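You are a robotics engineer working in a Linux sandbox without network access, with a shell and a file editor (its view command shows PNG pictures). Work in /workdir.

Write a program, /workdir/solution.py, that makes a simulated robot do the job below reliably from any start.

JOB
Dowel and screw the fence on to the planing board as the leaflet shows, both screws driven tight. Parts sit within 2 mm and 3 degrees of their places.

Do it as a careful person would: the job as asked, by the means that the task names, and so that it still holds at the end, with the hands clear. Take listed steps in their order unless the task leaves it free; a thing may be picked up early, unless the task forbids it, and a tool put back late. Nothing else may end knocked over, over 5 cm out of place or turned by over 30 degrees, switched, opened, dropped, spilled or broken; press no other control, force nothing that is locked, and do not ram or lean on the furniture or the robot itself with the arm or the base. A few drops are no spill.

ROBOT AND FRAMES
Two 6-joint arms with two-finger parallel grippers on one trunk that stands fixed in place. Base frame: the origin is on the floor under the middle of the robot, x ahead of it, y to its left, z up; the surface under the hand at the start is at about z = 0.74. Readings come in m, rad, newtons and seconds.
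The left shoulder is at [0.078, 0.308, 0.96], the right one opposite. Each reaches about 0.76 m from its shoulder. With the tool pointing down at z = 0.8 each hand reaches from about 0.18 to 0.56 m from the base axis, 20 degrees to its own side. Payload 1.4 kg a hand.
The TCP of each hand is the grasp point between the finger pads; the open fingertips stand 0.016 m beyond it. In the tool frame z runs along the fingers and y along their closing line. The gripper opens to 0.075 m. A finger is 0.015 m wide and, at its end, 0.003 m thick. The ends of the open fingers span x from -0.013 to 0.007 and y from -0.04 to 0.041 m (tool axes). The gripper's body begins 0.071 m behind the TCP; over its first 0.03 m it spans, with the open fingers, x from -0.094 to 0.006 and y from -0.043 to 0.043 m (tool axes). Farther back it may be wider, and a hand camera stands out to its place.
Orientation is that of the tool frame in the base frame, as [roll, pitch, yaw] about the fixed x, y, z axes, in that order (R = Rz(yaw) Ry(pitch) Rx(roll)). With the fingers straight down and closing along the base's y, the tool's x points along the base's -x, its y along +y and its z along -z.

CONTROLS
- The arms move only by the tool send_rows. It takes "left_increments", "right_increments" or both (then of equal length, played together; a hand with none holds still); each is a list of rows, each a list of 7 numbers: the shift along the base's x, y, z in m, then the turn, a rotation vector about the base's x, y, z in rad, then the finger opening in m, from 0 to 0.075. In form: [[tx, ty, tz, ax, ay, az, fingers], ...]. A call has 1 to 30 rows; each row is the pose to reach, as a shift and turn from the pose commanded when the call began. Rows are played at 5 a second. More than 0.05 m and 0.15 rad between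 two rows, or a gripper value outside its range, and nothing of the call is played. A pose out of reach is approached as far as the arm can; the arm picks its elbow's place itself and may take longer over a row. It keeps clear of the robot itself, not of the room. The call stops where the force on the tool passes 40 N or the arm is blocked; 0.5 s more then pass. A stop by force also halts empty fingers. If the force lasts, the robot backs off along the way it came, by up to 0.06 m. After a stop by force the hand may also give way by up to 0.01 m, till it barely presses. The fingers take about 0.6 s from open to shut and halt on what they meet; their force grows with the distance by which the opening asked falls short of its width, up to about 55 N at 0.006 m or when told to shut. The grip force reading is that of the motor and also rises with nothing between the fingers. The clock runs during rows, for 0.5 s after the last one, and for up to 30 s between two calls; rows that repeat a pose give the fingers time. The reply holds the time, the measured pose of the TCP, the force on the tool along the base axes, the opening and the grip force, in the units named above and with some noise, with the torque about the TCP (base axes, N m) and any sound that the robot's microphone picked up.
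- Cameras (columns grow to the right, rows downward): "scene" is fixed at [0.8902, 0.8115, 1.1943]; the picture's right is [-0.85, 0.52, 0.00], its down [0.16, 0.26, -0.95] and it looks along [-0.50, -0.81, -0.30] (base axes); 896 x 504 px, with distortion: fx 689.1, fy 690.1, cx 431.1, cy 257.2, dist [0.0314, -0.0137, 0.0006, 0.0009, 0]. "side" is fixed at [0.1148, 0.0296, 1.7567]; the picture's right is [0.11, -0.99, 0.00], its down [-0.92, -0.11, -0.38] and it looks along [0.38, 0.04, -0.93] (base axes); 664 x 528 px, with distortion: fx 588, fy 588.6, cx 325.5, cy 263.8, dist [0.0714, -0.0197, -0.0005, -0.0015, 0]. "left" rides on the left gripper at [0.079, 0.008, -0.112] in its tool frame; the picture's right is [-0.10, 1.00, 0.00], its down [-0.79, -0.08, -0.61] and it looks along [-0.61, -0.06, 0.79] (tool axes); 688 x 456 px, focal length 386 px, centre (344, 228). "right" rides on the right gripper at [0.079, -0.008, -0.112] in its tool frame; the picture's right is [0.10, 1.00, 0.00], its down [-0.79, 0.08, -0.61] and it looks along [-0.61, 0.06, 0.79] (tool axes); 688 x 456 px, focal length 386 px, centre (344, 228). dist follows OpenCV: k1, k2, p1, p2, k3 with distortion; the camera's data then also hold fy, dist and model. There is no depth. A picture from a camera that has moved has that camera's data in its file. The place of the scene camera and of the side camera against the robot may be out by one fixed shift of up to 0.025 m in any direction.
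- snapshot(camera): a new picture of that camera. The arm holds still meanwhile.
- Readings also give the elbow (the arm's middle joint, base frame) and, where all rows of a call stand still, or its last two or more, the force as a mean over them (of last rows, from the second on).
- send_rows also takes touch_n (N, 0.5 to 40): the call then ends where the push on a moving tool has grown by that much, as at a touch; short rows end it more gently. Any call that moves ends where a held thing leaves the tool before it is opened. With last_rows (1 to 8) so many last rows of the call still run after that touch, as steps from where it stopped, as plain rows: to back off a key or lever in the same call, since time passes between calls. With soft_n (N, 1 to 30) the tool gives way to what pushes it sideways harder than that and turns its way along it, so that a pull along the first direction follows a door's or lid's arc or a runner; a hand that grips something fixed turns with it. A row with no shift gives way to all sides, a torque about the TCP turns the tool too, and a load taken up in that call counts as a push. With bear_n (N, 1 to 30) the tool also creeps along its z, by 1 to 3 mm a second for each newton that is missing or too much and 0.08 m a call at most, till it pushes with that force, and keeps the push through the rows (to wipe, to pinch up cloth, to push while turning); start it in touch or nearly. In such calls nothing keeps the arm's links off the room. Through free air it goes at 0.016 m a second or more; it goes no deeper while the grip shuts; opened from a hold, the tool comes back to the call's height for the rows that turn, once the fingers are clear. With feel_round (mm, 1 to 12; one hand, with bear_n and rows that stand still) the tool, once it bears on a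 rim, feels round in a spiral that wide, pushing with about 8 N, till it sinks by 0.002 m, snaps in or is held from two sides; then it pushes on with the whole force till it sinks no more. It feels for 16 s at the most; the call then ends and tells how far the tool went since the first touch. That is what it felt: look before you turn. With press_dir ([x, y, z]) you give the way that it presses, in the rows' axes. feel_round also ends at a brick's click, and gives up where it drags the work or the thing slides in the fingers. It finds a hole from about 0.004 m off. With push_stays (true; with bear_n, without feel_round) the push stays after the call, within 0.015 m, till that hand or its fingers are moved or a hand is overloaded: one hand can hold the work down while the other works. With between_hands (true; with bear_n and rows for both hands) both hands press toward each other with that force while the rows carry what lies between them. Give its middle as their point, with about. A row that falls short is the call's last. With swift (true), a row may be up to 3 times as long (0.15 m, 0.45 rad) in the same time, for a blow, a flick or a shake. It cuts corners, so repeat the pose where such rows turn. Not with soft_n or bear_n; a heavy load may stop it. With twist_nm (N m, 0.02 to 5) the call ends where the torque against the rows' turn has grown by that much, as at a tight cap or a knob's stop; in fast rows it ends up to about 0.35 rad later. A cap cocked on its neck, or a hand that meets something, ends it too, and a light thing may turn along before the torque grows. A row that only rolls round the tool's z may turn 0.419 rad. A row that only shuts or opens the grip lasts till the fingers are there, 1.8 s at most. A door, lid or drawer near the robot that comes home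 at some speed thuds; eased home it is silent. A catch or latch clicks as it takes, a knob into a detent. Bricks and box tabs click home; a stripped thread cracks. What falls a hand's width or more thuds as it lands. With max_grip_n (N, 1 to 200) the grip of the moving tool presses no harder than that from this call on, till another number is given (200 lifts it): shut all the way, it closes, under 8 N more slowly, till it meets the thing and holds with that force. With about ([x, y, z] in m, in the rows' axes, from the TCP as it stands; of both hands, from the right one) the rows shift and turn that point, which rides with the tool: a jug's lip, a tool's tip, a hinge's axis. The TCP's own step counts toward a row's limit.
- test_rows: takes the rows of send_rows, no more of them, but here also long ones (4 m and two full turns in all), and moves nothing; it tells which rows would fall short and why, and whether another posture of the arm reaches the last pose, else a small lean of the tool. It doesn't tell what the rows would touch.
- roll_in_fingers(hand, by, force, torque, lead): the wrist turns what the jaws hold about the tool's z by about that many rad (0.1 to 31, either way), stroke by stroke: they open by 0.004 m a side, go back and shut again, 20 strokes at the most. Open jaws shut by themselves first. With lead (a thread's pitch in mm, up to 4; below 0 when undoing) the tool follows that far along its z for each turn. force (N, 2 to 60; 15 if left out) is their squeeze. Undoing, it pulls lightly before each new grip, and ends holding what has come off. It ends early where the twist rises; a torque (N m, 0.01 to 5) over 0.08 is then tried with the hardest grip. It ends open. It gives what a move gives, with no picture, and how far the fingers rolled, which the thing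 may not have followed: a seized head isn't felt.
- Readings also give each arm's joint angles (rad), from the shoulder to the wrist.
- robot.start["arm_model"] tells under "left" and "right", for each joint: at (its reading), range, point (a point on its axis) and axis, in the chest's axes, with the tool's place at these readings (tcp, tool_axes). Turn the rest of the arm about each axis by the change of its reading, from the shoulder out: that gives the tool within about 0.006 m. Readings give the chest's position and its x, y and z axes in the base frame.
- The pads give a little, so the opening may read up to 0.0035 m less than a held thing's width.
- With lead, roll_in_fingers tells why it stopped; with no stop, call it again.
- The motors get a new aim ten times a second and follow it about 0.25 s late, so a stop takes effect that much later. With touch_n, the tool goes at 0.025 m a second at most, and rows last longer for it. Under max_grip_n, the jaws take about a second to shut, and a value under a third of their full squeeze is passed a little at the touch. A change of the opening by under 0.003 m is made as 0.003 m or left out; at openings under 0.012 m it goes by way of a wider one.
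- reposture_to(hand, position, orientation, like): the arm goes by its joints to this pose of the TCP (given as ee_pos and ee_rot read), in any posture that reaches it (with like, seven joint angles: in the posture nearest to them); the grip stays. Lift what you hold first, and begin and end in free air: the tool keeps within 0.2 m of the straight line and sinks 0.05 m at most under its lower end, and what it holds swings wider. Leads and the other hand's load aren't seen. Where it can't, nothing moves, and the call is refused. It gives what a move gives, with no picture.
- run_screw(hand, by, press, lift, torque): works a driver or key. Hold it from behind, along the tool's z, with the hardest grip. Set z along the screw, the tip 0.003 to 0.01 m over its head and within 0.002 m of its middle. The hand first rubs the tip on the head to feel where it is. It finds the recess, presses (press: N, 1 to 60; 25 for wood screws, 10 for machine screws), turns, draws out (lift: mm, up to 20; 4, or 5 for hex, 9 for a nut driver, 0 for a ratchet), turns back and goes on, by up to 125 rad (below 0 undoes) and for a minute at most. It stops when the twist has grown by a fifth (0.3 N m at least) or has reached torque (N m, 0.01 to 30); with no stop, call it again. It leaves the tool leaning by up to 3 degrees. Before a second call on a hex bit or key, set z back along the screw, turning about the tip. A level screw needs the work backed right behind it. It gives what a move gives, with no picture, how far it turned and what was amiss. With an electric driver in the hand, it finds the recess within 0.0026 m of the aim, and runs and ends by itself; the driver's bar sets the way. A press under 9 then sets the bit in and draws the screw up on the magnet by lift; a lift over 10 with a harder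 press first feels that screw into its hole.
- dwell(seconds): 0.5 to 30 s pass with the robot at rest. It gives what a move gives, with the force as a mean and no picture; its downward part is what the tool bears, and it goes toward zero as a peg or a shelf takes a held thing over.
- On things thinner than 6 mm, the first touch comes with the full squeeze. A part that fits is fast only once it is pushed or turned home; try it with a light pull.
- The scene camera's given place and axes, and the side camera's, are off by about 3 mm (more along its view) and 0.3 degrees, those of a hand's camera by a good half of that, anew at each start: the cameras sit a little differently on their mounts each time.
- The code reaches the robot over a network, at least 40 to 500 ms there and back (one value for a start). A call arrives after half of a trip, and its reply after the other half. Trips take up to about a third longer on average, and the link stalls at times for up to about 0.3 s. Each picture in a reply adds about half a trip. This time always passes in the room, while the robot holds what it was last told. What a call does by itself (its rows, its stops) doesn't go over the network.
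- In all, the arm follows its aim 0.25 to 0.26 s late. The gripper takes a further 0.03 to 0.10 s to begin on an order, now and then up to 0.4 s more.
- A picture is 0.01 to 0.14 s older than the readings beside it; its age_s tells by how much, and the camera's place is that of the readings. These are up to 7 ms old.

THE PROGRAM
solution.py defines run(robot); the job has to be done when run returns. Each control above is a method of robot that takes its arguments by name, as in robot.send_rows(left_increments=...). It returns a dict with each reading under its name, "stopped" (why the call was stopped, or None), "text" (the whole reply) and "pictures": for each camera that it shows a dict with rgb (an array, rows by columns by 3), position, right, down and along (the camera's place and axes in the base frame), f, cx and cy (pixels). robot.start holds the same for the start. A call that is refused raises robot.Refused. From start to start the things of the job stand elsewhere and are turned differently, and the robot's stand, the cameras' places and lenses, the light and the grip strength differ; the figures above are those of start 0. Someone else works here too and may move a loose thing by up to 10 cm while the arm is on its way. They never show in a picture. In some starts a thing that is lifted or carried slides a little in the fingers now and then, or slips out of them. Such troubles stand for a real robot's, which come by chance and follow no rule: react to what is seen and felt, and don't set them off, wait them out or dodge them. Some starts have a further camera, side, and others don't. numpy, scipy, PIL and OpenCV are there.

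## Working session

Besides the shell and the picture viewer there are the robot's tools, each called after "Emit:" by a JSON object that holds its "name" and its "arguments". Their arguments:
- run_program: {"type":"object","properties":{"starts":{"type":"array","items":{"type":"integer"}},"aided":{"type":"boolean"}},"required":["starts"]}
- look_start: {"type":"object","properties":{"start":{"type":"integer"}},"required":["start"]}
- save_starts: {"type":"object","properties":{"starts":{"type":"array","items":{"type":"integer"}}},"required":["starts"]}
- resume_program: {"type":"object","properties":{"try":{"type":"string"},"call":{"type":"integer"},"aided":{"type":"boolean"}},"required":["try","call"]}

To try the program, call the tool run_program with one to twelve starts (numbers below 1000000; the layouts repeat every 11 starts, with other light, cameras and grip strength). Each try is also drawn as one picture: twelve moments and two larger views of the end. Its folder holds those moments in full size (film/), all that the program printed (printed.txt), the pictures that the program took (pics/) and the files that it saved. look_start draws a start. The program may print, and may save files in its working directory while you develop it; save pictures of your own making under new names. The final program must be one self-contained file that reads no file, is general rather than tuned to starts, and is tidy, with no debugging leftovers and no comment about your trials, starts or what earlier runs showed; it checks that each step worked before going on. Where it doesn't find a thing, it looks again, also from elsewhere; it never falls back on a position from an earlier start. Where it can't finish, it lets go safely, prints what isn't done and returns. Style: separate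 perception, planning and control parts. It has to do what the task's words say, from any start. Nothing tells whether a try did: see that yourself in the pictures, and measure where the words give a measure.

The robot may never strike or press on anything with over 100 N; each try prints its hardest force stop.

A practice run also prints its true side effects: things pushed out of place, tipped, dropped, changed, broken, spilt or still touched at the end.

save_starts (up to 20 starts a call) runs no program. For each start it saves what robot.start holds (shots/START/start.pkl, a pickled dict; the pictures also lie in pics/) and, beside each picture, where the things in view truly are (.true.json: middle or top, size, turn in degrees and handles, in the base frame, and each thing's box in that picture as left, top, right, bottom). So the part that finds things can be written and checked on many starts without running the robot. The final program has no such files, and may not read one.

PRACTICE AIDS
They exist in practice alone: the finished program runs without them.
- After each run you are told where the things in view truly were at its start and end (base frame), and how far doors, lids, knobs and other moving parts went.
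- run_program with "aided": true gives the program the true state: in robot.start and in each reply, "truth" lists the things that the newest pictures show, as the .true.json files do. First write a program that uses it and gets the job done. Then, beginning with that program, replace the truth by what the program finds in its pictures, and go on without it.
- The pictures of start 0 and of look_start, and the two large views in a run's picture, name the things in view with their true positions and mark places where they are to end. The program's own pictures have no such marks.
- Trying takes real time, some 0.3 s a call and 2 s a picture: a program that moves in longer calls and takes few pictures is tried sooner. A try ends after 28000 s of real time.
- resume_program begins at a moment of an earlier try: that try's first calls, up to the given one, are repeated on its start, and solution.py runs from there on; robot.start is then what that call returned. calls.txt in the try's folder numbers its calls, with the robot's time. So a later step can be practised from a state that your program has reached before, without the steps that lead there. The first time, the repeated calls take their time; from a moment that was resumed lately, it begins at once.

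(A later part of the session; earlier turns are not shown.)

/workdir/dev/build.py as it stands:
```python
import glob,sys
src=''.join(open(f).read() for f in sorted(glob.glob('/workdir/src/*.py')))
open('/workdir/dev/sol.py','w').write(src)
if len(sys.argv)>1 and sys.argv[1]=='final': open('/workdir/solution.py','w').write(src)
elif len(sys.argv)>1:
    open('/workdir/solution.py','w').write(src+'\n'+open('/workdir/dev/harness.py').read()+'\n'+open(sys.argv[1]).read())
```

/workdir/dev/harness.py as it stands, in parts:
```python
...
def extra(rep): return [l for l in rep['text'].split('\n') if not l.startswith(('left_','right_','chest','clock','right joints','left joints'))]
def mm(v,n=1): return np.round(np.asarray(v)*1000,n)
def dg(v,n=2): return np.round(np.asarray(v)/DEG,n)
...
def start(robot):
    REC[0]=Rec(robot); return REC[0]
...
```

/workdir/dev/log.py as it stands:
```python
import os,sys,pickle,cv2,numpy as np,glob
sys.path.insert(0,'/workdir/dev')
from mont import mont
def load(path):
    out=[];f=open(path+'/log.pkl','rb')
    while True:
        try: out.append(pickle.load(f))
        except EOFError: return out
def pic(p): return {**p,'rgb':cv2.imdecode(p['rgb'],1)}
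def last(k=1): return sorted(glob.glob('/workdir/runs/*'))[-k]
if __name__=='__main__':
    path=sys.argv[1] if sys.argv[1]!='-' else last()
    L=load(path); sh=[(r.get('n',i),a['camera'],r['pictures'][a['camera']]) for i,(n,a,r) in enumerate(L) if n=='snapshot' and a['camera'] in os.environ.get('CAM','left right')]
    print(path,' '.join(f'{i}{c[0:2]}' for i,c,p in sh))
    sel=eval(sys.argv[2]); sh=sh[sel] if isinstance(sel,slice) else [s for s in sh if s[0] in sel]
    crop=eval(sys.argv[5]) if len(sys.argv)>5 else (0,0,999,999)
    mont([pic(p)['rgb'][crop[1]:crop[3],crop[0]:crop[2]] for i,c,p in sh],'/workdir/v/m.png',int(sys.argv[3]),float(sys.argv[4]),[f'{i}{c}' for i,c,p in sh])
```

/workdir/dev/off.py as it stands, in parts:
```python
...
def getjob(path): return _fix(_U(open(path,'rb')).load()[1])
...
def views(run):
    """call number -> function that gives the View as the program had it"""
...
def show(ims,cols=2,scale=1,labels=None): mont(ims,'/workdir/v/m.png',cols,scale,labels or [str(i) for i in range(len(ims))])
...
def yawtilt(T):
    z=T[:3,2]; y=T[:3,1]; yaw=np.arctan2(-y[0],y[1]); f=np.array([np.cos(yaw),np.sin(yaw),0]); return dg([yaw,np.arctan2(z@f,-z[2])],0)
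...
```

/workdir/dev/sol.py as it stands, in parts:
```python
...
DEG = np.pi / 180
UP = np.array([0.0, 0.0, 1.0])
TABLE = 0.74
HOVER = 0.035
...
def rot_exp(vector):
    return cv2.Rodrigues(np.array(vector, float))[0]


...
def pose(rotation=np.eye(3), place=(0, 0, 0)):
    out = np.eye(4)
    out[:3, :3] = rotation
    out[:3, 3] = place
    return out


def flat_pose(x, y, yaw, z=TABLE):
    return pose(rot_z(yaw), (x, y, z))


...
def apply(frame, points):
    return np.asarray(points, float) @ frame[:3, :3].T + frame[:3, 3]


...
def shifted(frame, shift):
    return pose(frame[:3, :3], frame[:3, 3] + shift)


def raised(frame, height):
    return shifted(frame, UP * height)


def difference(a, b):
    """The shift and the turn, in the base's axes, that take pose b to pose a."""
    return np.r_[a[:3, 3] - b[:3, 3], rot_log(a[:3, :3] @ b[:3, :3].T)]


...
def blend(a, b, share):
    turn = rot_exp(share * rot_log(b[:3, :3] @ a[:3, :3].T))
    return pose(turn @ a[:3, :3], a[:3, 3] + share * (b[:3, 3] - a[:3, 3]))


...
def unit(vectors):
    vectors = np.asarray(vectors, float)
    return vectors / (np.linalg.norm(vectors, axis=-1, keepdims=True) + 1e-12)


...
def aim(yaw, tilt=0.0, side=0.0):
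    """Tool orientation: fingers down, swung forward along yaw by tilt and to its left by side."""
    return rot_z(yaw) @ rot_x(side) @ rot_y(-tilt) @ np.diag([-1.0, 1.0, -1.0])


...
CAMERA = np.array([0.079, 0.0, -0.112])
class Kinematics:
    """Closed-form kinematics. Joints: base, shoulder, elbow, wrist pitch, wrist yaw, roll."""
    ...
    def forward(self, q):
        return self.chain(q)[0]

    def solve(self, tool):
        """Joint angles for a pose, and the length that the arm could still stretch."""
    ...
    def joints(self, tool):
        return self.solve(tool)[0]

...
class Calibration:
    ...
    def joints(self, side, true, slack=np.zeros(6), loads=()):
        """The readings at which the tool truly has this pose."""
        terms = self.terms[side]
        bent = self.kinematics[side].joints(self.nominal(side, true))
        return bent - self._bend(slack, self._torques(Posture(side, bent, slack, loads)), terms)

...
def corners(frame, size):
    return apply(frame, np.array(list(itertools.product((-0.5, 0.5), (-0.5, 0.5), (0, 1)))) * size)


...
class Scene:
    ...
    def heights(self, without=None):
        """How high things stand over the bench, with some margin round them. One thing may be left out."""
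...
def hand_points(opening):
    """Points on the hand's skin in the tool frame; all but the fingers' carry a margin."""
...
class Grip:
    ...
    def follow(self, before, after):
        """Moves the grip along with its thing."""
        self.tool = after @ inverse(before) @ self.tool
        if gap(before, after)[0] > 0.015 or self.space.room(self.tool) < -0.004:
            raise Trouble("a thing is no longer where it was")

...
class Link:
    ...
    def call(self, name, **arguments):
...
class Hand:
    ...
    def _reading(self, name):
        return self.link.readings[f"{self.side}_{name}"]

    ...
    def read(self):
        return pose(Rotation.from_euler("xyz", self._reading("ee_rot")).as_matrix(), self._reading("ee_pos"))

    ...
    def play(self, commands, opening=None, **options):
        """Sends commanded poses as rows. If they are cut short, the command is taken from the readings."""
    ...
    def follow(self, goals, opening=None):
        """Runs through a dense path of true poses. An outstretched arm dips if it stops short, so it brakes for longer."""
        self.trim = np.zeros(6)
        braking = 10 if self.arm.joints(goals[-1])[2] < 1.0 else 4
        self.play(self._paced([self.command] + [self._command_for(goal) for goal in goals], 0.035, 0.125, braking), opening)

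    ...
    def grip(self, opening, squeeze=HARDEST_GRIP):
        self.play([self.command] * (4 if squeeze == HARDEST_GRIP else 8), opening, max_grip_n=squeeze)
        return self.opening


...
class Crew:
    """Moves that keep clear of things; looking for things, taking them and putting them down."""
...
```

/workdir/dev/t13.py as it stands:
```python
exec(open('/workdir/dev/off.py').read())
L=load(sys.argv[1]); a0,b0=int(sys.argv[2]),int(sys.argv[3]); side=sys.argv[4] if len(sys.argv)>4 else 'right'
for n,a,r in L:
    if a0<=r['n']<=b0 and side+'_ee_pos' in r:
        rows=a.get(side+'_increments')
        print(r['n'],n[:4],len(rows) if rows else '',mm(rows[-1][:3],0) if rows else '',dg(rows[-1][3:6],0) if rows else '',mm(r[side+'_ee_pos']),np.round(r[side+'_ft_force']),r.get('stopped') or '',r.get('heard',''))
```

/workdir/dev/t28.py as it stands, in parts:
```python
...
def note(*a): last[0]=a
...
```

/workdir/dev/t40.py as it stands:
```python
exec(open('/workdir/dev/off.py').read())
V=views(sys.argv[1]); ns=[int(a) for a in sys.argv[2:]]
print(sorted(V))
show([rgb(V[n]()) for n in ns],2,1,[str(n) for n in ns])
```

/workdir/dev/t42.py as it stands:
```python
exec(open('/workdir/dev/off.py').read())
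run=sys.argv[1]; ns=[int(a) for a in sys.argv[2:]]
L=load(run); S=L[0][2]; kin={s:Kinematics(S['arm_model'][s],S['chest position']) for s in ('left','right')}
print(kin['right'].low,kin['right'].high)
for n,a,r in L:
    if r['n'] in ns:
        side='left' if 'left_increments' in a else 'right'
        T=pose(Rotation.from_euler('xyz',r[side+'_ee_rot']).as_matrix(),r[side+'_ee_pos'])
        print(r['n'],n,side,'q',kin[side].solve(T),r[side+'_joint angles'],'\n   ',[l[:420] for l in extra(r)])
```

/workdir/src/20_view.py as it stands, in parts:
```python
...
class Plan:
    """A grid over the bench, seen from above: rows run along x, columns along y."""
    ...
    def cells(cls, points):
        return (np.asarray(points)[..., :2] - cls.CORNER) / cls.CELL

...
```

```bash
cd /workdir && python3 dev/t40.py runs/063_start59 234 246 271 294; python3 dev/t13.py runs/063_start59 243 302 | cut -c1-150
```

```text
[2, 4, 7, 9, 11, 13, 15, 17, 20, 22, 24, 26, 28, 30, 33, 50, 60, 63, 90, 99, 111, 120, 145, 155, 159, 185, 199, 209, 218, 234, 236, 238, 241, 243, 246, 261, 263, 266, 268, 271, 284, 286, 289, 291, 294, 315, 317, 327, 425, 427, 432, 441, 443, 446, 448, 450, 459, 471, 472, 473, 476, 479, 481, 483, 485, 492, 503, 514, 516, 518, 521, 564, 567, 569, 574, 576, 578, 581, 593, 594, 595, 598, 600, 602, 604, 610, 620, 662, 665, 667, 669, 672]
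244 send 12 [-120. -242.   28.] [ -0.  -3. -25.] [ 313.2 -379.6  993.5] [ 1. -0.  0.]  
245 send    [ 312.2 -379.7  992.9] [1. 1. 0.]  
247 send    [ 312.2 -379.7  992.8] [0. 0. 1.]  
248 send    [ 312.2 -379.7  992.8] [ 1. -0.  0.]  
249 send    [ 312.2 -379.7  992.8] [1. 0. 1.]  
250 send    [ 312.1 -379.7  992.8] [ 0. -0.  1.]  
251 send    [ 312.1 -379.7  992.8] [ 1. -0.  0.]  
252 send    [ 312.1 -379.8  992.8] [ 0. -0.  1.]  
253 send    [ 312.1 -379.7  992.8] [1. 0. 0.]  
254 send    [ 312.1 -379.8  992.8] [2. 1. 2.]  
255 send    [ 312.1 -379.8  992.8] [-0. -1.  1.]  
256 send    [ 312.  -379.8  992.8] [0. 1. 1.]  
257 send    [ 312.  -379.8  992.8] [-1. -1. -0.]  
258 send    [ 312.  -379.8  992.8] [ 0.  0. -0.]  
259 send    [ 312.  -379.8  992.8] [1. 0. 0.]  
260 send    [ 312.  -379.8  992.8] [ 1. -0.  0.]  
262 send    [ 311.9 -379.8  992.7] [0. 1. 1.]  
264 send    [ 311.9 -379.8  992.7] [ 0. -0.  0.]  
265 send 16 [158. 239. -49.] [-1.  2. 65.] [ 470.  -140.8  944.6] [3. 0. 1.]  
267 send 7 [-29. -10.  21.] [ -0.   1. -26.] [ 441.1 -150.6  961.5] [ 2. -1.  0.]  
269 send 11 [-130. -230.   28.] [  0.  -3. -40.] [ 312.1 -381.1  991. ] [ 1. -0.  1.]  
270 send    [ 312.  -381.2  990.9] [ 1. -0.  1.]  
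272 send    [ 311.9 -381.2  990.9] [2. 0. 0.]  
273 send    [ 311.9 -381.2  990.9] [1. 0. 0.]  
274 send    [ 311.9 -381.2  990.9] [ 1. -0.  0.]  
275 send    [ 311.8 -381.2  990.9] [0. 0. 0.]  
276 send    [ 311.8 -381.2  990.8] [1. 0. 0.]  
277 send    [ 311.8 -381.2  990.8] [ 1. -1.  1.]  
278 send    [ 311.8 -381.2  990.8] [1. 0. 0.]  
279 send    [ 311.7 -381.3  990.8] [ 1. -0. -0.]  
280 send    [ 311.7 -381.2  990.8] [ 1. -0.  1.]  
281 send    [ 311.8 -381.1  990.7] [-0.  1.  0.] stopped in row 10 (left hand): the force on the tool passed its limit at 40 N (the readings are from 
282 send    [ 311.8 -381.1  990.7] [ 0. -0.  0.]  
283 send    [ 311.8 -381.1  990.7] [-0. -1.  0.]  
285 send    [ 311.8 -381.1  990.7] [-1.  1.  1.]  
287 send    [ 311.8 -381.1  990.7] [ 1. -1.  1.]  
288 send 16 [ 205.  343. -118.] [ -3. -36.  -9.] [515.5 -39.5 875.2] [-4. -4. -1.]  
290 send 9 [-90. -70.  90.] [ 5. 40.  5.] [ 426.9 -107.3  961.3] [-0. -0.  0.]  
292 send 12 [-114. -273.   28.] [-1. -4.  5.] [ 311.5 -380.3  991. ] [2. 0. 1.]  
293 send    [ 311.4 -380.4  990.9] [ 2.  0. -0.]  
295 send    [ 311.4 -380.4  990.8] [ 1. -0.  1.]  
296 send    [ 311.4 -380.4  990.8] [ 1. -1.  1.]  
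297 send    [ 311.3 -380.4  990.8] [ 1. -1. -0.]  
298 send    [ 311.3 -380.4  990.8] [0. 0. 0.]  
299 send    [ 311.3 -380.4  990.8] [ 1. -0. -0.]  
300 send    [ 311.3 -380.4  990.8] [ 2. -0.  0.]  
301 send    [ 311.2 -380.4  990.8] [ 1.  0. -0.]  
302 send    [ 311.2 -380.5  990.8] [0. 0. 0.]  
```

View /workdir/v/m.png

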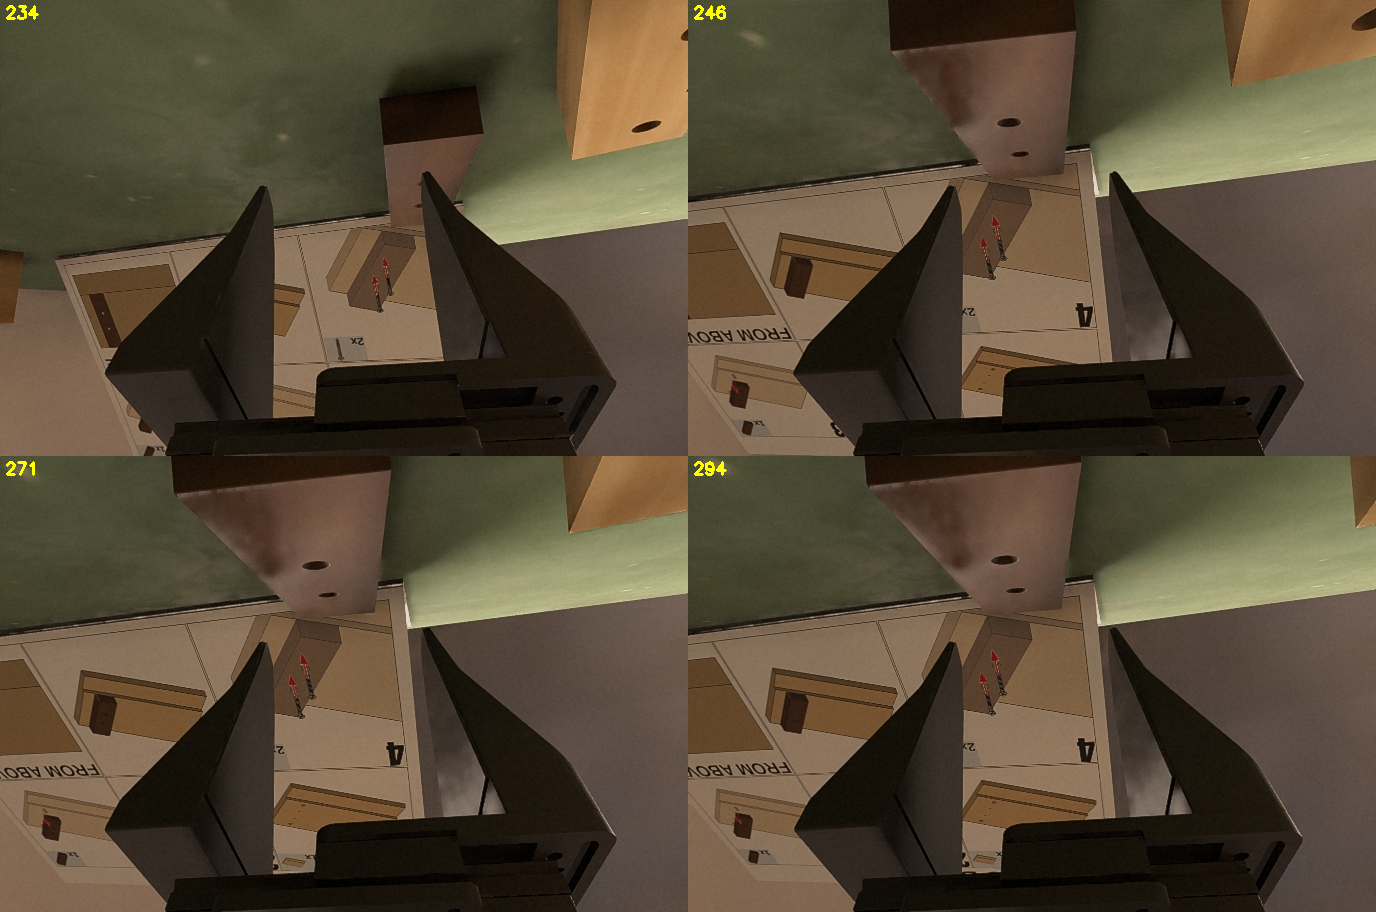

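```bash
cd /workdir && python3 dev/t13.py runs/063_start59 244 302 left | grep -v "send    " | cut -c1-130; cat > dev/t43.py <<'E'
exec(open('/workdir/dev/off.py').read())
run=sys.argv[1]; ims=[]
V=views(run)
for tag in sys.argv[3:]:
    job=getjob(f'{run}/{tag}.pkl'); S=job.crew.scene; H=S.heights()
    im=cv2.applyColorMap(np.clip(H/0.05*255,0,255).astype(np.uint8),cv2.COLORMAP_VIRIDIS)[...,::-1].copy(); s=3
    im=cv2.resize(im,None,fx=s,fy=s,interpolation=cv2.INTER_NEAREST)
    k=int(run.split('start')[1])%11
    T=pickle.load(open('/workdir/dev/layouts.pkl','rb'))[k]
    for n,L in T.items():
        for t in L:
            if 'size' in t and 'yaw' in t and abs(t['centre'][1])<.6 and t['centre'][0]<1.1:
                f=flat_pose(*t['centre'][:2],t['yaw']*DEG); c=corners(f,np.array(t['size']))[[0,2,6,4]]
                cv2.polylines(im,[np.round((Plan.cells(c)[:,::-1]+.5)*s).astype(np.int32)],True,(255,0,0),1)
                if tag==sys.argv[3] and ('stile' in n or 'rail' in n): print(n,t['centre'],t['size'],t['yaw'],t.get('foot_top_z'))
    v=V[int(sys.argv[2])](); P=apply(raised(v.tool,-HOVER),hand_points(.058)); P=P[P[:,2]<TABLE+.04]
    for p in P: cv2.circle(im,tuple(np.round((Plan.cells(p)[::-1]+.5)*s).astype(int)),2,(255,255,255),-1)
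    print('camera',apply(raised(v.tool,-HOVER),CAMERA),yawtilt(v.tool))
    ims.append(im[150:950,300:1300])
show(ims,1,1)
E
python3 dev/t43.py runs/063_start59 246 dowel2 thefence; grep -n "class Plan" -A32 src/20_view.py
```

```text
245 send 24 [ 392. -311. -186.] [ -8. -40. -18.] [709.5  73.1 813.6] [ 7. -2. -0.]  
247 send 5 [  5.  -8. -24.] [-0. -0.  0.] [716.5  64.9 789.4] [-4.  1.  0.]  
248 send 2 [-3.  3.  1.] [ 1.  1. -1.] [709.2  67.  778.6] [ 4. -2.  0.]  
249 send 2 [3. 1. 4.] [-0. -1.  0.] [712.6  66.8 789.3] [-4.  0.  0.]  
250 send 3 [ -2.   1. -16.] [-0.  1.  1.] [711.4  68.2 778.5] [-5.  2.  5.]  
251 send 1 [2. 0. 6.] [ 0. -1. -0.] [713.2  68.3 782. ] [ 1. -1.  0.]  
252 send 1 [-2. -1. -5.] [-0.  1.  0.] [713.5  67.  781.2] [ 4. -1. -0.]  
253 send 2 [ 1. -0.  5.] [ 0. -1. -0.] [713.4  67.7 781.5] [ 3. -1.  2.]  
254 send 2 [-2.  1. -7.] [0. 1. 0.] [712.7  67.8 780. ] [-3.  0.  1.]  
255 send 5 [ 2. -0. -7.] [-0. -1. -0.] [714.   68.1 778.8] [-10.   2.   4.]  
256 send 2 [-11.   2.  -8.] [1. 3. 0.] [712.1  67.6 779. ] [ 5. -3.  5.]  
257 send 4 [0. 0. 0.] [0. 0. 0.] [712.   67.6 778.6] [ 6. -2.  3.]  
258 send 3 [10. -4. 19.] [-1. -3.  0.] [713.5  65.5 780. ] [ 2. -0.  3.]  
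259 send 5 [ 2. -3. 41.] [-0. -0. -0.] [712.1  67.2 808.4] [-5.  1. -0.]  
260 send 16 [-172.  138.   79.] [-6. 45. 42.] [541.6 202.2 891.5] [2. 0. 0.]  
262 send 8 [-124.  -91.   69.] [  0.   0. -20.] [420.1 112.1 964.8] [ 3. -1.  2.]  
264 send 12 [-101.  271.   30.] [ 4. -4. -7.] [316.9 382.6 992.3] [ 0. -0.  1.]  
270 send 24 [ 397. -312. -186.] [ -9. -44. -18.] [714.8  72.1 814.4] [-4.  2.  1.]  
272 send 5 [ -7.  -5. -29.] [-0.  0.  0.] [709.2  69.4 791.2] [-6.  3.  4.]  
273 send 3 [-1. -2. -8.] [-0.  0. -1.] [709.   68.9 790.6] [-7.  2.  7.]  
274 send 3 [-1. -0. -4.] [ 0.  0. -0.] [709.1  66.5 791.7] [ 5. -2.  6.]  
275 send 4 [ 1.  7. -4.] [-0.  0.  0.] [710.1  69.6 789.8] [-2.  0.  9.]  
276 send 3 [-0.  2. -4.] [-0.  0.  1.] [710.4  70.1 790.1] [-3. -1. 10.]  
277 send 3 [-1. -1. -4.] [-0.  0. -0.] [710.9  69.  790.5] [ 1. -1. 10.]  
278 send 3 [-1.  1. -4.] [ 1.  0. -0.] [710.5  65.2 791.1] [-2. -1. 10.]  
279 send 4 [-0.  1. -2.] [-0.  0. -0.] [709.4  64.3 791.8] [-10.   2.  12.]  
280 send 4 [2. 2. 3.] [-0.  0.  1.] [709.9  64.7 791.8] [-8.  0. 10.]  
281 send 10 [ 1. -1. -7.] [-0. -1. -1.] [710.8  62.4 775.3] [-1.  1.  3.] stopped in row 10 (left hand): the force on the tool pas
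282 send 6 [ 1. -0. 59.] [-0. -0.  0.] [708.7  62.8 825.4] [ 0.  0. -1.]  
283 send 12 [-118.  103.  111.] [ 14.  25. -14.] [592.5 164.8 942.3] [-2.  1. -1.]  
285 send 13 [-80. 196.  11.] [14. 16. -4.] [513.2 361.5 950.1] [2. 1. 1.]  
287 send 10 [-194.   23.   46.] [-3. -3. 38.] [318.5 385.6 998. ] [ 2. -0.  2.]  
293 send 24 [ 395. -315. -186.] [ -9. -44. -18.] [714.2  73.1 817.2] [-0. -0.  0.]  
295 send 5 [ -6.  -8. -29.] [-0.  0. -1.] [708.1  64.8 788.4] [-4.  1.  0.]  
296 send 3 [ 2.  0. -3.] [ 1. -1. -0.] [710.4  63.8 786.8] [-6.  2.  2.]  
297 send 2 [-3.  2. -7.] [0. 1. 0.] [707.4  64.5 778.1] [ 8. -2. -2.]  
298 send 5 [ 3.  1. -4.] [-1. -0.  1.] [709.6  66.1 775.5] [-3.  2.  1.]  
299 send 3 [-10.   5. -12.] [ 1.  3. -0.] [708.2  68.5 774.5] [ 5. -2.  1.]  
300 send 4 [0. 0. 0.] [0. 0. 0.] [707.7  68.5 774. ] [0. 0. 1.]  
301 send 3 [10. -3. 18.] [-1. -3. -0.] [708.   66.6 776.2] [ 7. -3. -3.]  
302 send 5 [-1. -2. 39.] [ 0.  0. -0.] [702.   67.7 798.5] [-0.  0. -2.]  
tenoned rail [0.585, 0.297, 0.756] [0.036, 0.172, 0.032] -91.0 [0.74, 0.772]
tenoned rail [0.585, 0.228, 0.756] [0.036, 0.172, 0.032] -89.0 [0.74, 0.772]
slotted stile [0.525, 0.16, 0.756] [0.31, 0.036, 0.032] 1.0 [0.74, 0.772]
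camera [0.5701 0.1236 0.7775] [-18.  48.]
camera [0.5701 0.1236 0.7775] [-18.  48.]
311:class Plan:
312-    """A grid over the bench, seen from above: rows run along x, columns along y."""
313-
314-    CELL = 0.0025
315-    CORNER = np.array([0.15, -0.6])
316-    SHAPE = (320, 460)
317-
318-    @classmethod
319-    def places(cls, cells):
320-        return cls.CORNER + cls.CELL * np.asarray(cells)
321-
322-    @classmethod
323-    def cells(cls, points):
324-        return (np.asarray(points)[..., :2] - cls.CORNER) / cls.CELL
325-
326-    @classmethod
327-    def warp(cls, view, image, height):
328-        """What an image of the view shows on the level at that height; zero where it shows nothing."""
329-        level = np.array([[0, cls.CELL, cls.CORNER[0]], [cls.CELL, 0, cls.CORNER[1]], [0, 0, height], [0, 0, 1]])
330-        lens = np.array([[view.focal, 0, view.centre[0]], [0, view.focal, view.centre[1]], [0, 0, 1]])
331-        matrix = lens @ inverse(view.camera)[:3] @ level
332-        rows, columns = np.ogrid[:cls.SHAPE[0], :cls.SHAPE[1]]
333-        ahead = matrix[2, 0] * columns + matrix[2, 1] * rows + matrix[2, 2] > 0.02
334-        return ahead * cv2.warpPerspective(image.astype(np.float32), matrix, cls.SHAPE[::-1],
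335-                                           flags=cv2.INTER_LINEAR | cv2.WARP_INVERSE_MAP)
336-
337-    @classmethod
338-    def footprint(cls, frame, size):
339-        corners = apply(frame, np.array([(-1, -1, 0), (1, -1, 0), (1, 1, 0), (-1, 1, 0)]) * size / 2)
340-        mask = np.zeros(cls.SHAPE, np.uint8)
341-        cv2.fillConvexPoly(mask, np.round(16 * cls.cells(corners)[:, ::-1]).astype(np.int32), 1, shift=4)
342-        return mask > 0
343-
```

View /workdir/v/m.png

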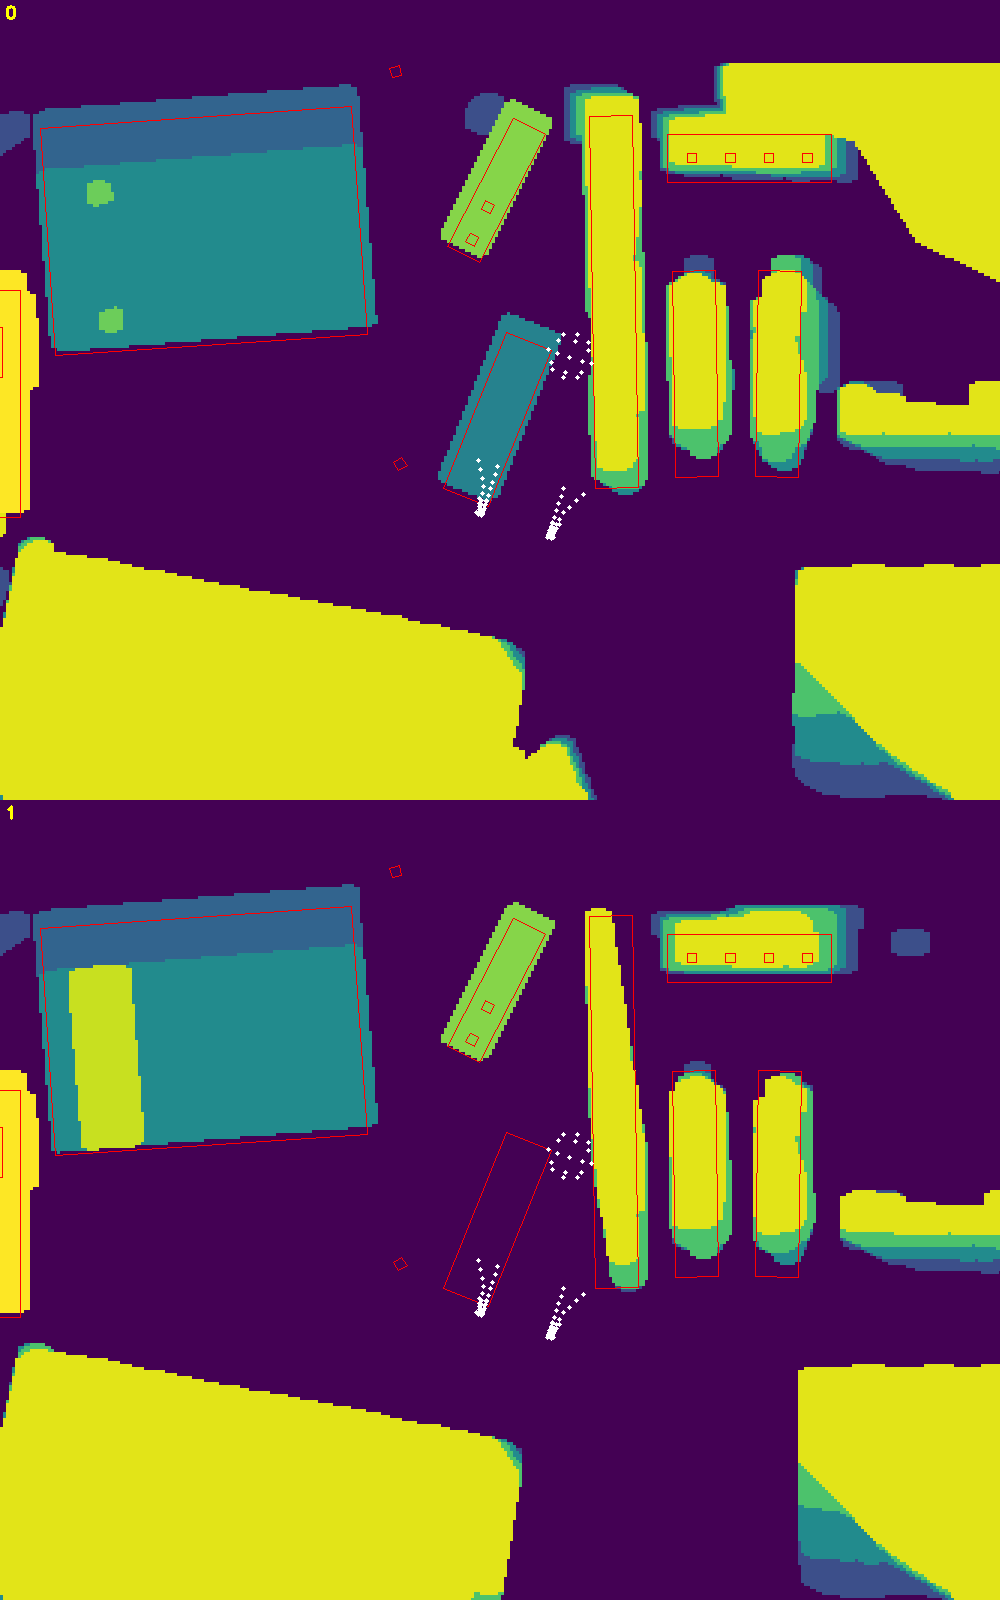

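```bash
cd /workdir && grep -a TROUBLE runs/063_start61/notes.txt | cut -c1-260; python3 dev/t13.py runs/063_start61 5 16 | cut -c1-150; python3 dev/t42.py runs/063_start61 8 10 | tail -4; python3 dev/t42.py runs/056_start50 8 10 | tail -4; cat > dev/t44.py <<'E'
exec(open('/workdir/dev/off.py').read())
L=load(sys.argv[1]); S=L[0][2]; kin={s:Kinematics(S['arm_model'][s],S['chest position']) for s in ('left','right')}
side='right'; C=pose(Rotation.from_euler('xyz',S[side+'_ee_rot']).as_matrix(),S[side+'_ee_pos'])
for n,a,r in L:
    rows=a.get(side+'_increments')
    if rows is None: continue
    P=[pose(rot_exp(np.array(w[3:6]))@C[:3,:3],C[:3,3]+w[:3]) for w in rows]
    if r['n']==int(sys.argv[2]):
        for p in [C]+P: print(mm(p[:3,3],0),np.round(kin[side].solve(p)[0],2),mm(kin[side].solve(p)[1]))
        break
    C=P[-1]
E
python3 dev/t44.py runs/063_start61 10
python3 - <<'E'
import cv2,numpy as np
a=cv2.imread('/workdir/start0/pics/000_scene.png'); b=cv2.imread('/workdir/start0/pics/000_side.png')
print(a.shape,b.shape)
cv2.imwrite('/workdir/v/a.png',np.hstack([cv2.resize(a[60:420,440:800],None,fx=2.5,fy=2.5,interpolation=cv2.INTER_CUBIC),cv2.resize(b[240:480,0:180],None,fx=3.75,fy=3.75,interpolation=cv2.INTER_CUBIC)]))
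E
```

```text
10 TROUBLE the right arm's move was cut short (stopped in row 7 (right hand): the arm was blocked; the commanded pose is now the measured one) play:1765 < follow:1792 < look_at:1954 < look:1967 < _first_survey:1983
347 TROUBLE the left arm's move was cut short (stopped in row 5 (left hand): the held thing left the tool; the commanded pose is now the measured one) play:1765 < line:1801 < lift:1885 < take:2079 < _take:2349
5 send    [ 291.  -415.7  958.4] [-0. -0. -0.]  
6 send 8 [148.  36.  27.] [ 2. -6. 25.] [ 439.2 -381.6  986.6] [-0. -1. -0.]  
8 send 7 [-7.  4. 42.] [  6. -19. -13.] [ 431.6 -375.9 1026.2] [ 0.  1. -1.]  
10 send 9 [  54. -108. -134.] [-3. 10.  9.] [ 474.  -443.3  949.9] [-1. -0. -1.] stopped in row 7 (right hand): the arm was blocked; the commanded pos
11 send 9 [-170.   61.   41.] [ -0.  10. -17.] [ 306.1 -383.6  990.6] [-0. -0. -0.]  
12 send    [ 306.1 -383.7  990.6] [ 1. -1.  1.]  
14 send    [ 306.1 -383.7  990.6] [ 0. -0.  0.]  
16 send    [ 306.1 -383.6  990.6] [ 0.  0. -0.]  
8 send_rows right q (array([-0.2306,  0.1896,  1.4484,  1.0842,  0.1662, -0.3917]), np.float64(0.09134712285198143)) [-0.23, 0.192, 0.0, 1.445, 1.087, 1.405, -0.393] 
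    []
10 send_rows right q (array([-0.3394,  0.5242,  1.2714,  1.0606,  0.1675, -0.6181]), np.float64(0.06709993294652716)) [-0.339, 0.522, 0.0, 1.274, 1.058, 1.403, -0.618] 
    ['the right forearm leant on something, up to 26 N', 'stops so far: 1', 'stopped in row 7 (right hand): the arm was blocked; the commanded pose is now the measured one']
8 send_rows right q (array([-0.2364,  0.1895,  1.4468,  1.0914,  0.1639, -0.397 ]), np.float64(0.09104478160034257)) [-0.237, 0.19, 0.0, 1.445, 1.091, 1.407, -0.396] 
    []
10 send_rows right q (array([-0.3399,  0.5243,  1.2961,  1.0379,  0.1654, -0.6228]), np.float64(0.07021261571706039)) [-0.34, 0.527, 0.0, 1.292, 1.04, 1.407, -0.621] 
    ['the right forearm leant on something, up to 27 N', 'stops so far: 1', 'stopped in row 7 (right hand): the arm was blocked; the commanded pose is now the measured one']
[ 432. -376. 1028.] [-0.23  0.18  1.45  1.08  0.17 -0.39] 92.1
[ 436. -382. 1020.] [-0.24  0.22  1.43  1.08  0.17 -0.41] 89.2
[ 448. -397. 1003.] [-0.27  0.3   1.39  1.07  0.17 -0.46] 83.6
[ 460. -416.  983.] [-0.3   0.39  1.35  1.06  0.17 -0.52] 77.4
[ 470. -434.  960.] [-0.33  0.48  1.31  1.05  0.17 -0.58] 71.6
[ 478. -452.  937.] [-0.36  0.56  1.26  1.04  0.17 -0.64] 66.1
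[ 482. -467.  917.] [-0.38  0.63  1.23  1.03  0.18 -0.69] 61.8
[ 485. -477.  903.] [-0.4   0.68  1.21  1.03  0.18 -0.72] 58.9
[ 486. -482.  895.] [-0.4   0.71  1.19  1.03  0.18 -0.74] 57.3
[ 486. -483.  893.] [-0.41  0.71  1.19  1.03  0.18 -0.74] 56.9
(504, 896, 3) (528, 664, 3)
```

View /workdir/v/a.png

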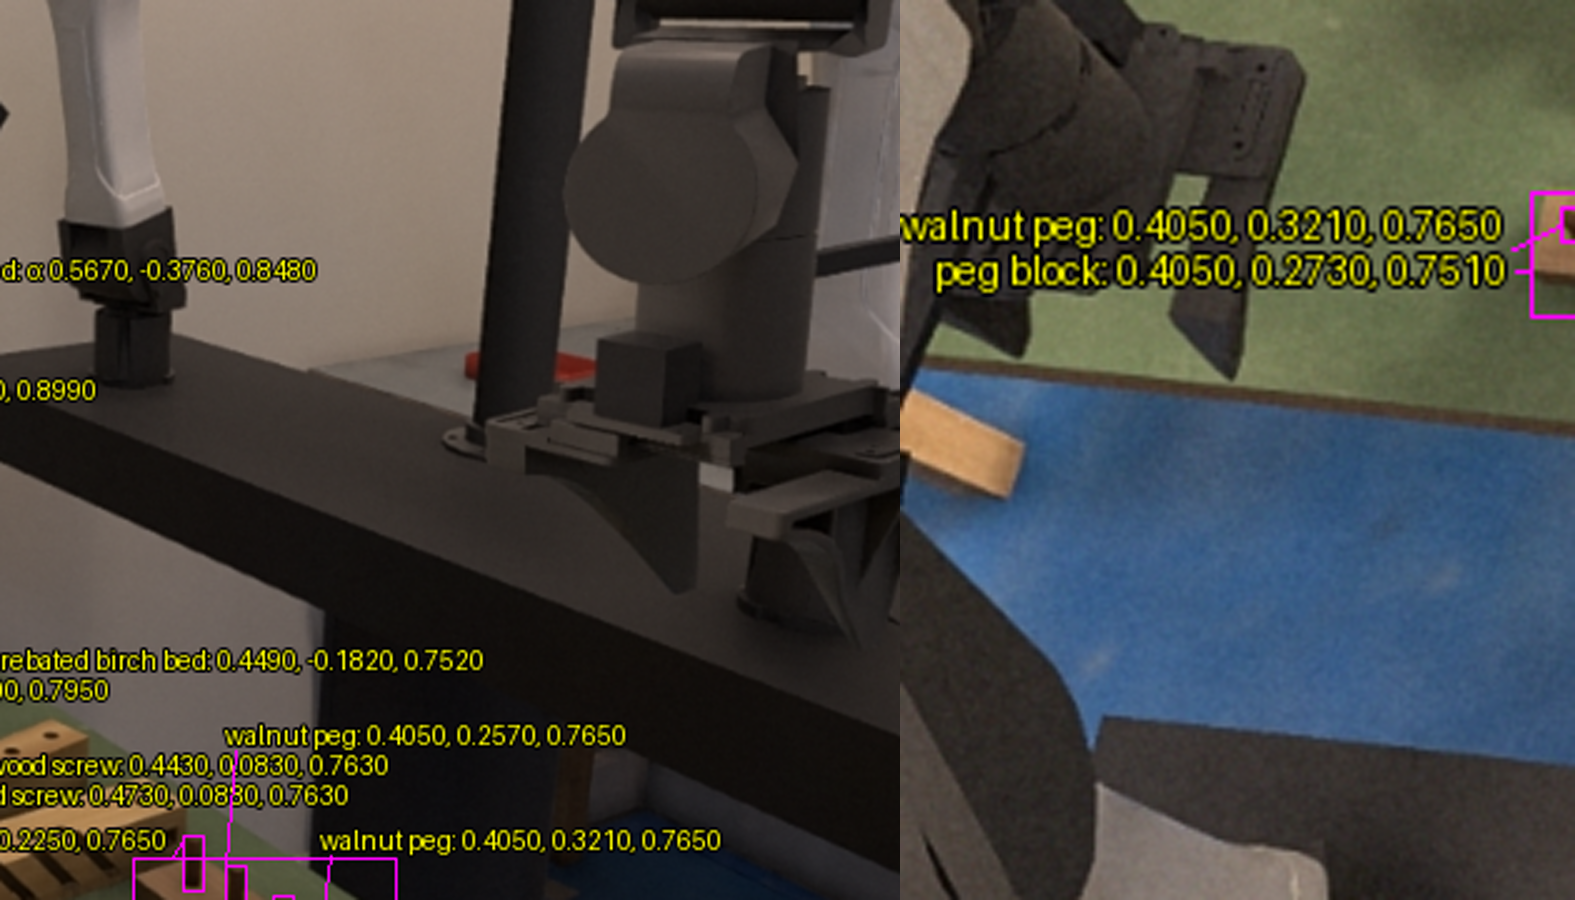

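```bash
cd /workdir && cat > dev/t45.py <<'E'
exec(open('/workdir/dev/off.py').read())
import collections
for run in sorted(glob.glob('/workdir/runs/'+sys.argv[1]+'_*')):
    if not os.path.exists(run+'/log.pkl'): continue
    for n,a,r in load(run):
        for l in extra(r):
            if 'leant' in l or 'touch' in l or 'struck' in l or 'met' in l.split() or 'meet' in l or 'thud' in l: print(run[-12:],r['n'],l[:170])
E
python3 dev/t45.py 056; python3 dev/t45.py 063; python3 - <<'E'
import cv2,numpy as np,glob
r='/workdir/runs/063_start61'
print(sorted(glob.glob(r+'/film/*'))[:4])
ims=[cv2.imread(f) for f in sorted(glob.glob(r+'/pics/00[0-9]*.png'))]
print([f for f in sorted(glob.glob(r+'/pics/00[0-9]*.png'))])
ims=[cv2.resize(i,(760,500)) for i in ims]
while len(ims)%2: ims.append(ims[0]*0)
cv2.imwrite('/workdir/v/a.png',np.vstack([np.hstack(ims[i:i+2]) for i in range(0,len(ims),2)]))
E
```

```text
/056_start50 10 the right forearm leant on something, up to 27 N
/056_start50 27 the right forearm leant on something, up to 7 N
/056_start50 29 the right forearm leant on something, up to 7 N
/063_start61 10 the right forearm leant on something, up to 26 N
/063_start61 27 the right forearm leant on something, up to 7 N
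/063_start61 29 the right forearm leant on something, up to 4 N
['/workdir/runs/063_start61/film/00_0s.png', '/workdir/runs/063_start61/film/01_39s.png', '/workdir/runs/063_start61/film/02_98s.png', '/workdir/runs/063_start61/film/03_139s.png']
['/workdir/runs/063_start61/pics/000_left.png', '/workdir/runs/063_start61/pics/000_right.png', '/workdir/runs/063_start61/pics/000_scene.png', '/workdir/runs/063_start61/pics/000_side.png', '/workdir/runs/063_start61/pics/002_left.png', '/workdir/runs/063_start61/pics/004_right.png', '/workdir/runs/063_start61/pics/008_right.png']
```

View /workdir/v/a.png

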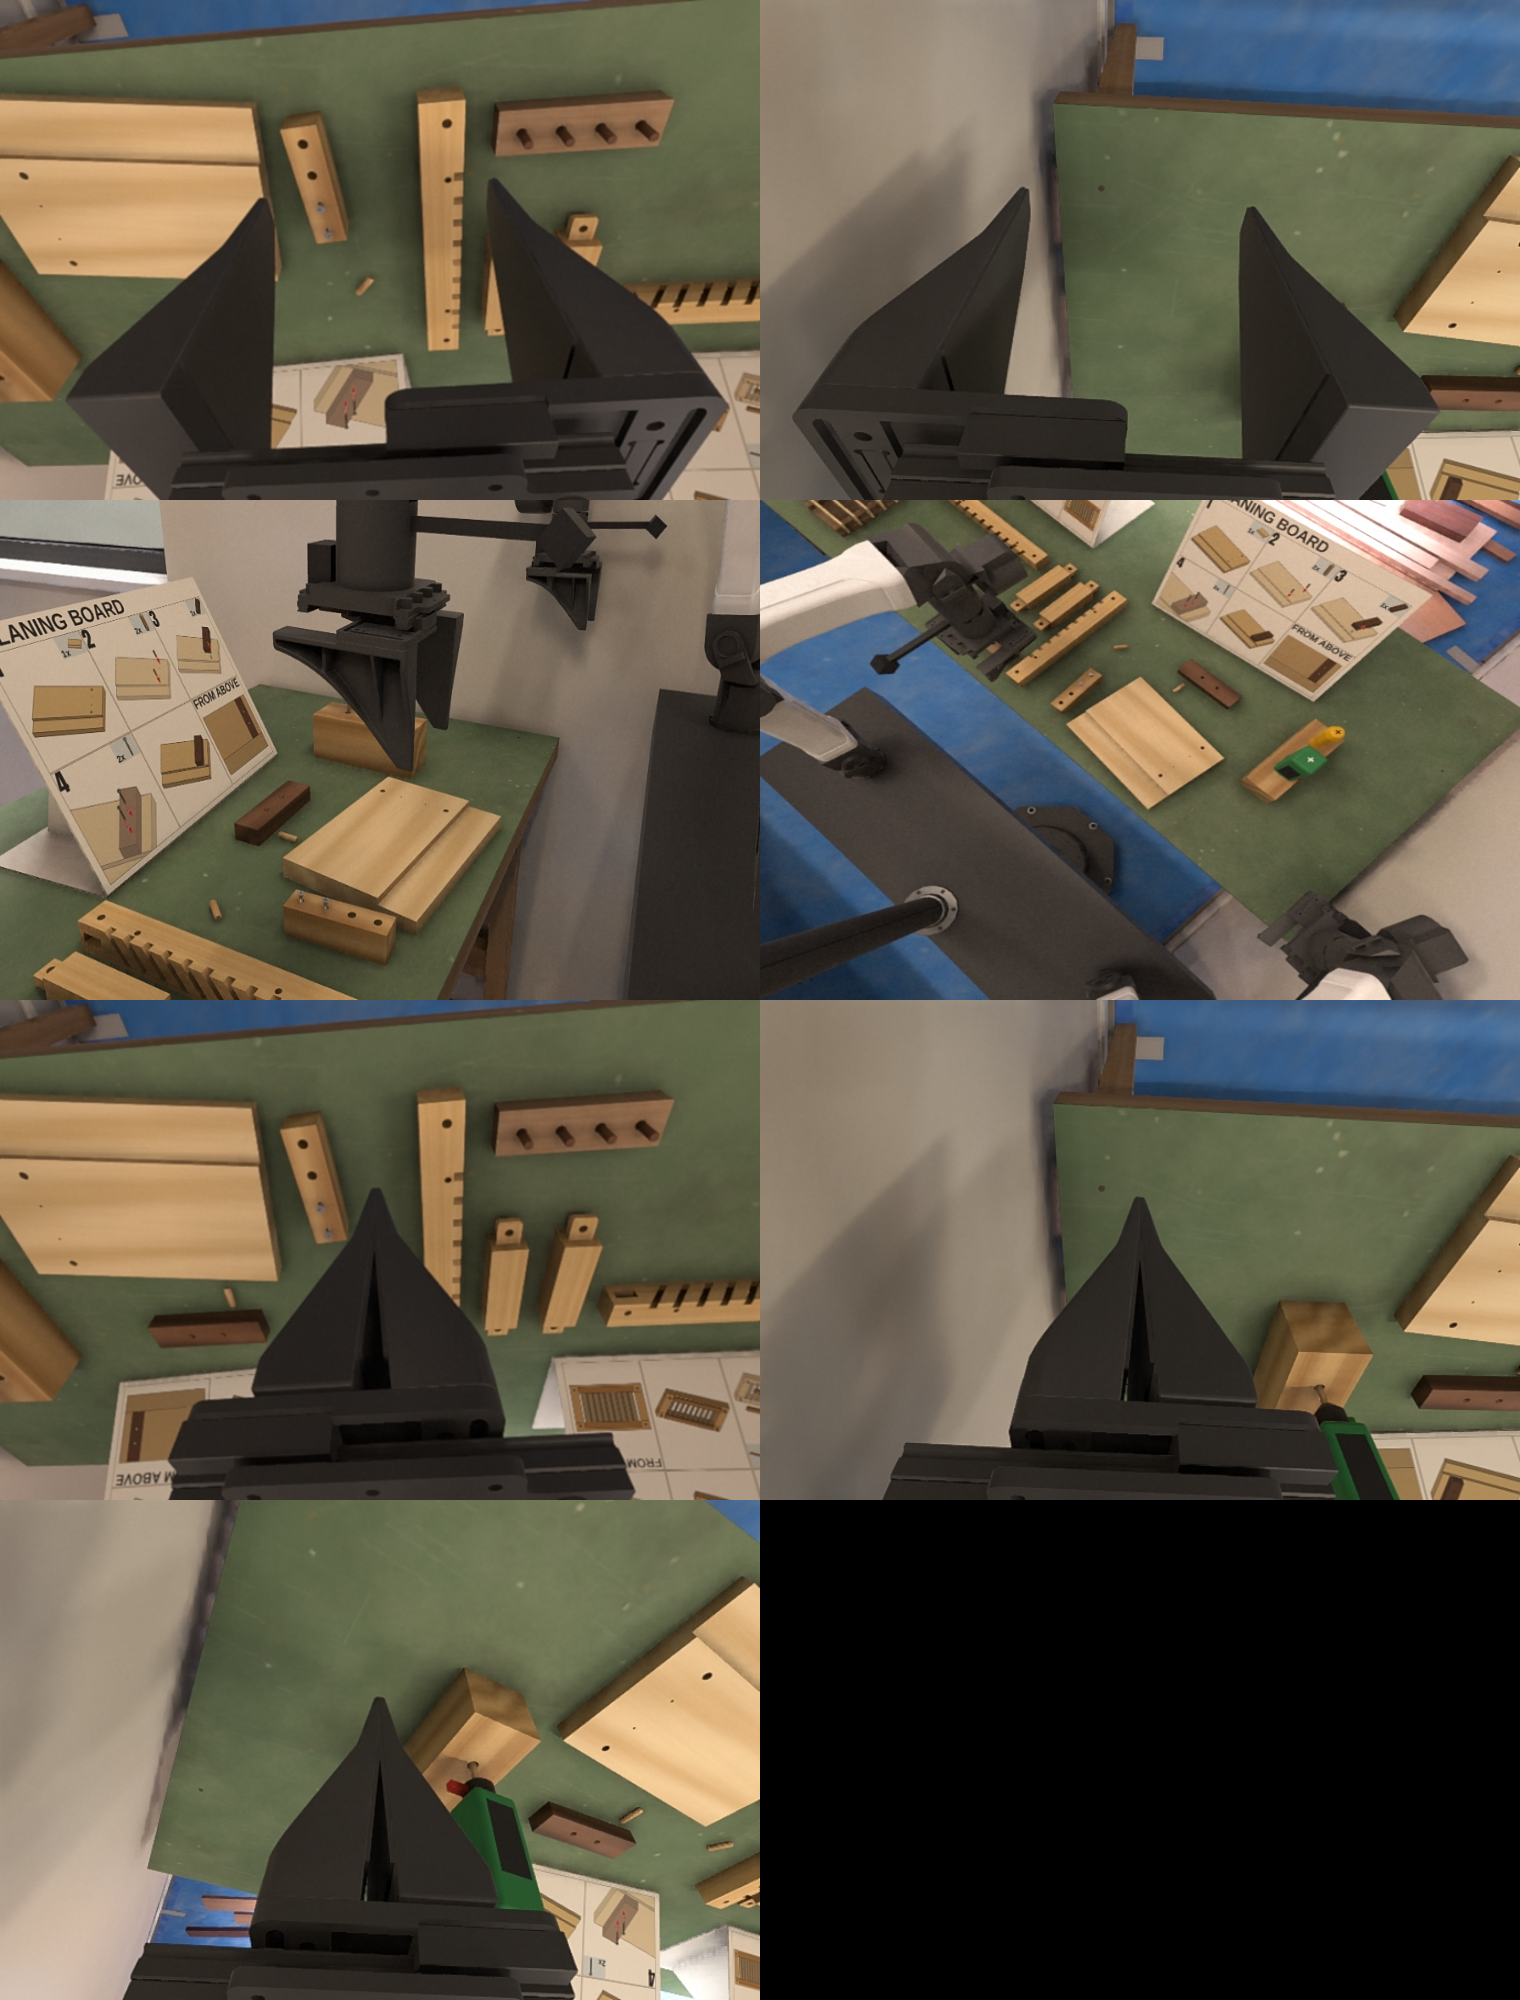

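```bash
cd /workdir && cat > dev/e22.py <<'E'
@guarded
def run(robot):
    crew=Crew(start(robot)); h=crew.right; link=crew.link; h.grip(0)
    def probe(tag):
        C=h.command; out=[]
        for s in (1,-1,1,-1):
            q=h.arm.joints(C); far=h.arm.forward(q+s*0.04*np.array([1,1,-1,1,1,1]))
            h.play([blend(C,far,k/3) for k in (1,2,3,3,2.5,2,1.5,1,.6,.3,.1,0,0,0)]); out.append(difference(h.read,C))
        note(tag,'mean read-command',mm(np.mean(out,0)[:3]),dg(np.mean(out,0)[3:]),'swing',mm((out[0]-out[1])[:3]))
    def again(tag):
        R=h.read
        try:
            r=link.call('reposture_to',hand='right',position=list(h._reading('ee_pos')),orientation=list(h._reading('ee_rot')),like=list(h._reading('joint angles')))
            h.command=R; note(tag,'reposture',r['clock'],extra(r),mm(difference(h.read,R)[:3]),dg(difference(h.read,R)[3:]))
        except Trouble as e: note(tag,e)
    def go(T): h.follow([blend(h.tool,T,k/20) for k in range(1,21)])
    go(pose(aim(0,10*DEG),(.4,-.2,.92))); probe('known'); note(link.readings['clock'])
    for shift in ((.02,0,.01),(0,-.02,-.01)):
        link.call('send_rows',right_increments=[[*shift,0,0,.05,0]]); note(link.readings['clock']); again('shifted'); probe('after')
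    for elbow in (.45,.7):
        q=np.array([.27,1.25-(elbow-.45)*.6,elbow,.3,.39,-.24]); T=h.arm.forward(q); go(T); h.play([h.command]*8); note('elbow',elbow,mm(T[:3,3]),yawtilt(T) if 0 else '')
        out=unit((T[:3,3]-h.arm.base)*(1,1,0))
        for n in (1,3,6,10):
            for d in (-.004*out,.004*out,-.004*UP,.004*UP):
                C=h.command; G=shifted(C,d); dq=h.arm.joints(G)-h.arm.joints(C)
                h.play([blend(C,G,k/n) for k in range(1,n+1)]); e=[difference(h.read,G)[:3]]
                for _ in range(2): h.play([G]); e.append(difference(h.read,G)[:3])
                note(n,mm(d,0),'dq',dg(dq[1:4],1),'radial',mm(np.array(e)@out),'z',mm(np.array(e)[:,2]))
        again('stretched'); probe('after')
E
python3 dev/build.py dev/e22.py
```

```text
(no output)
```

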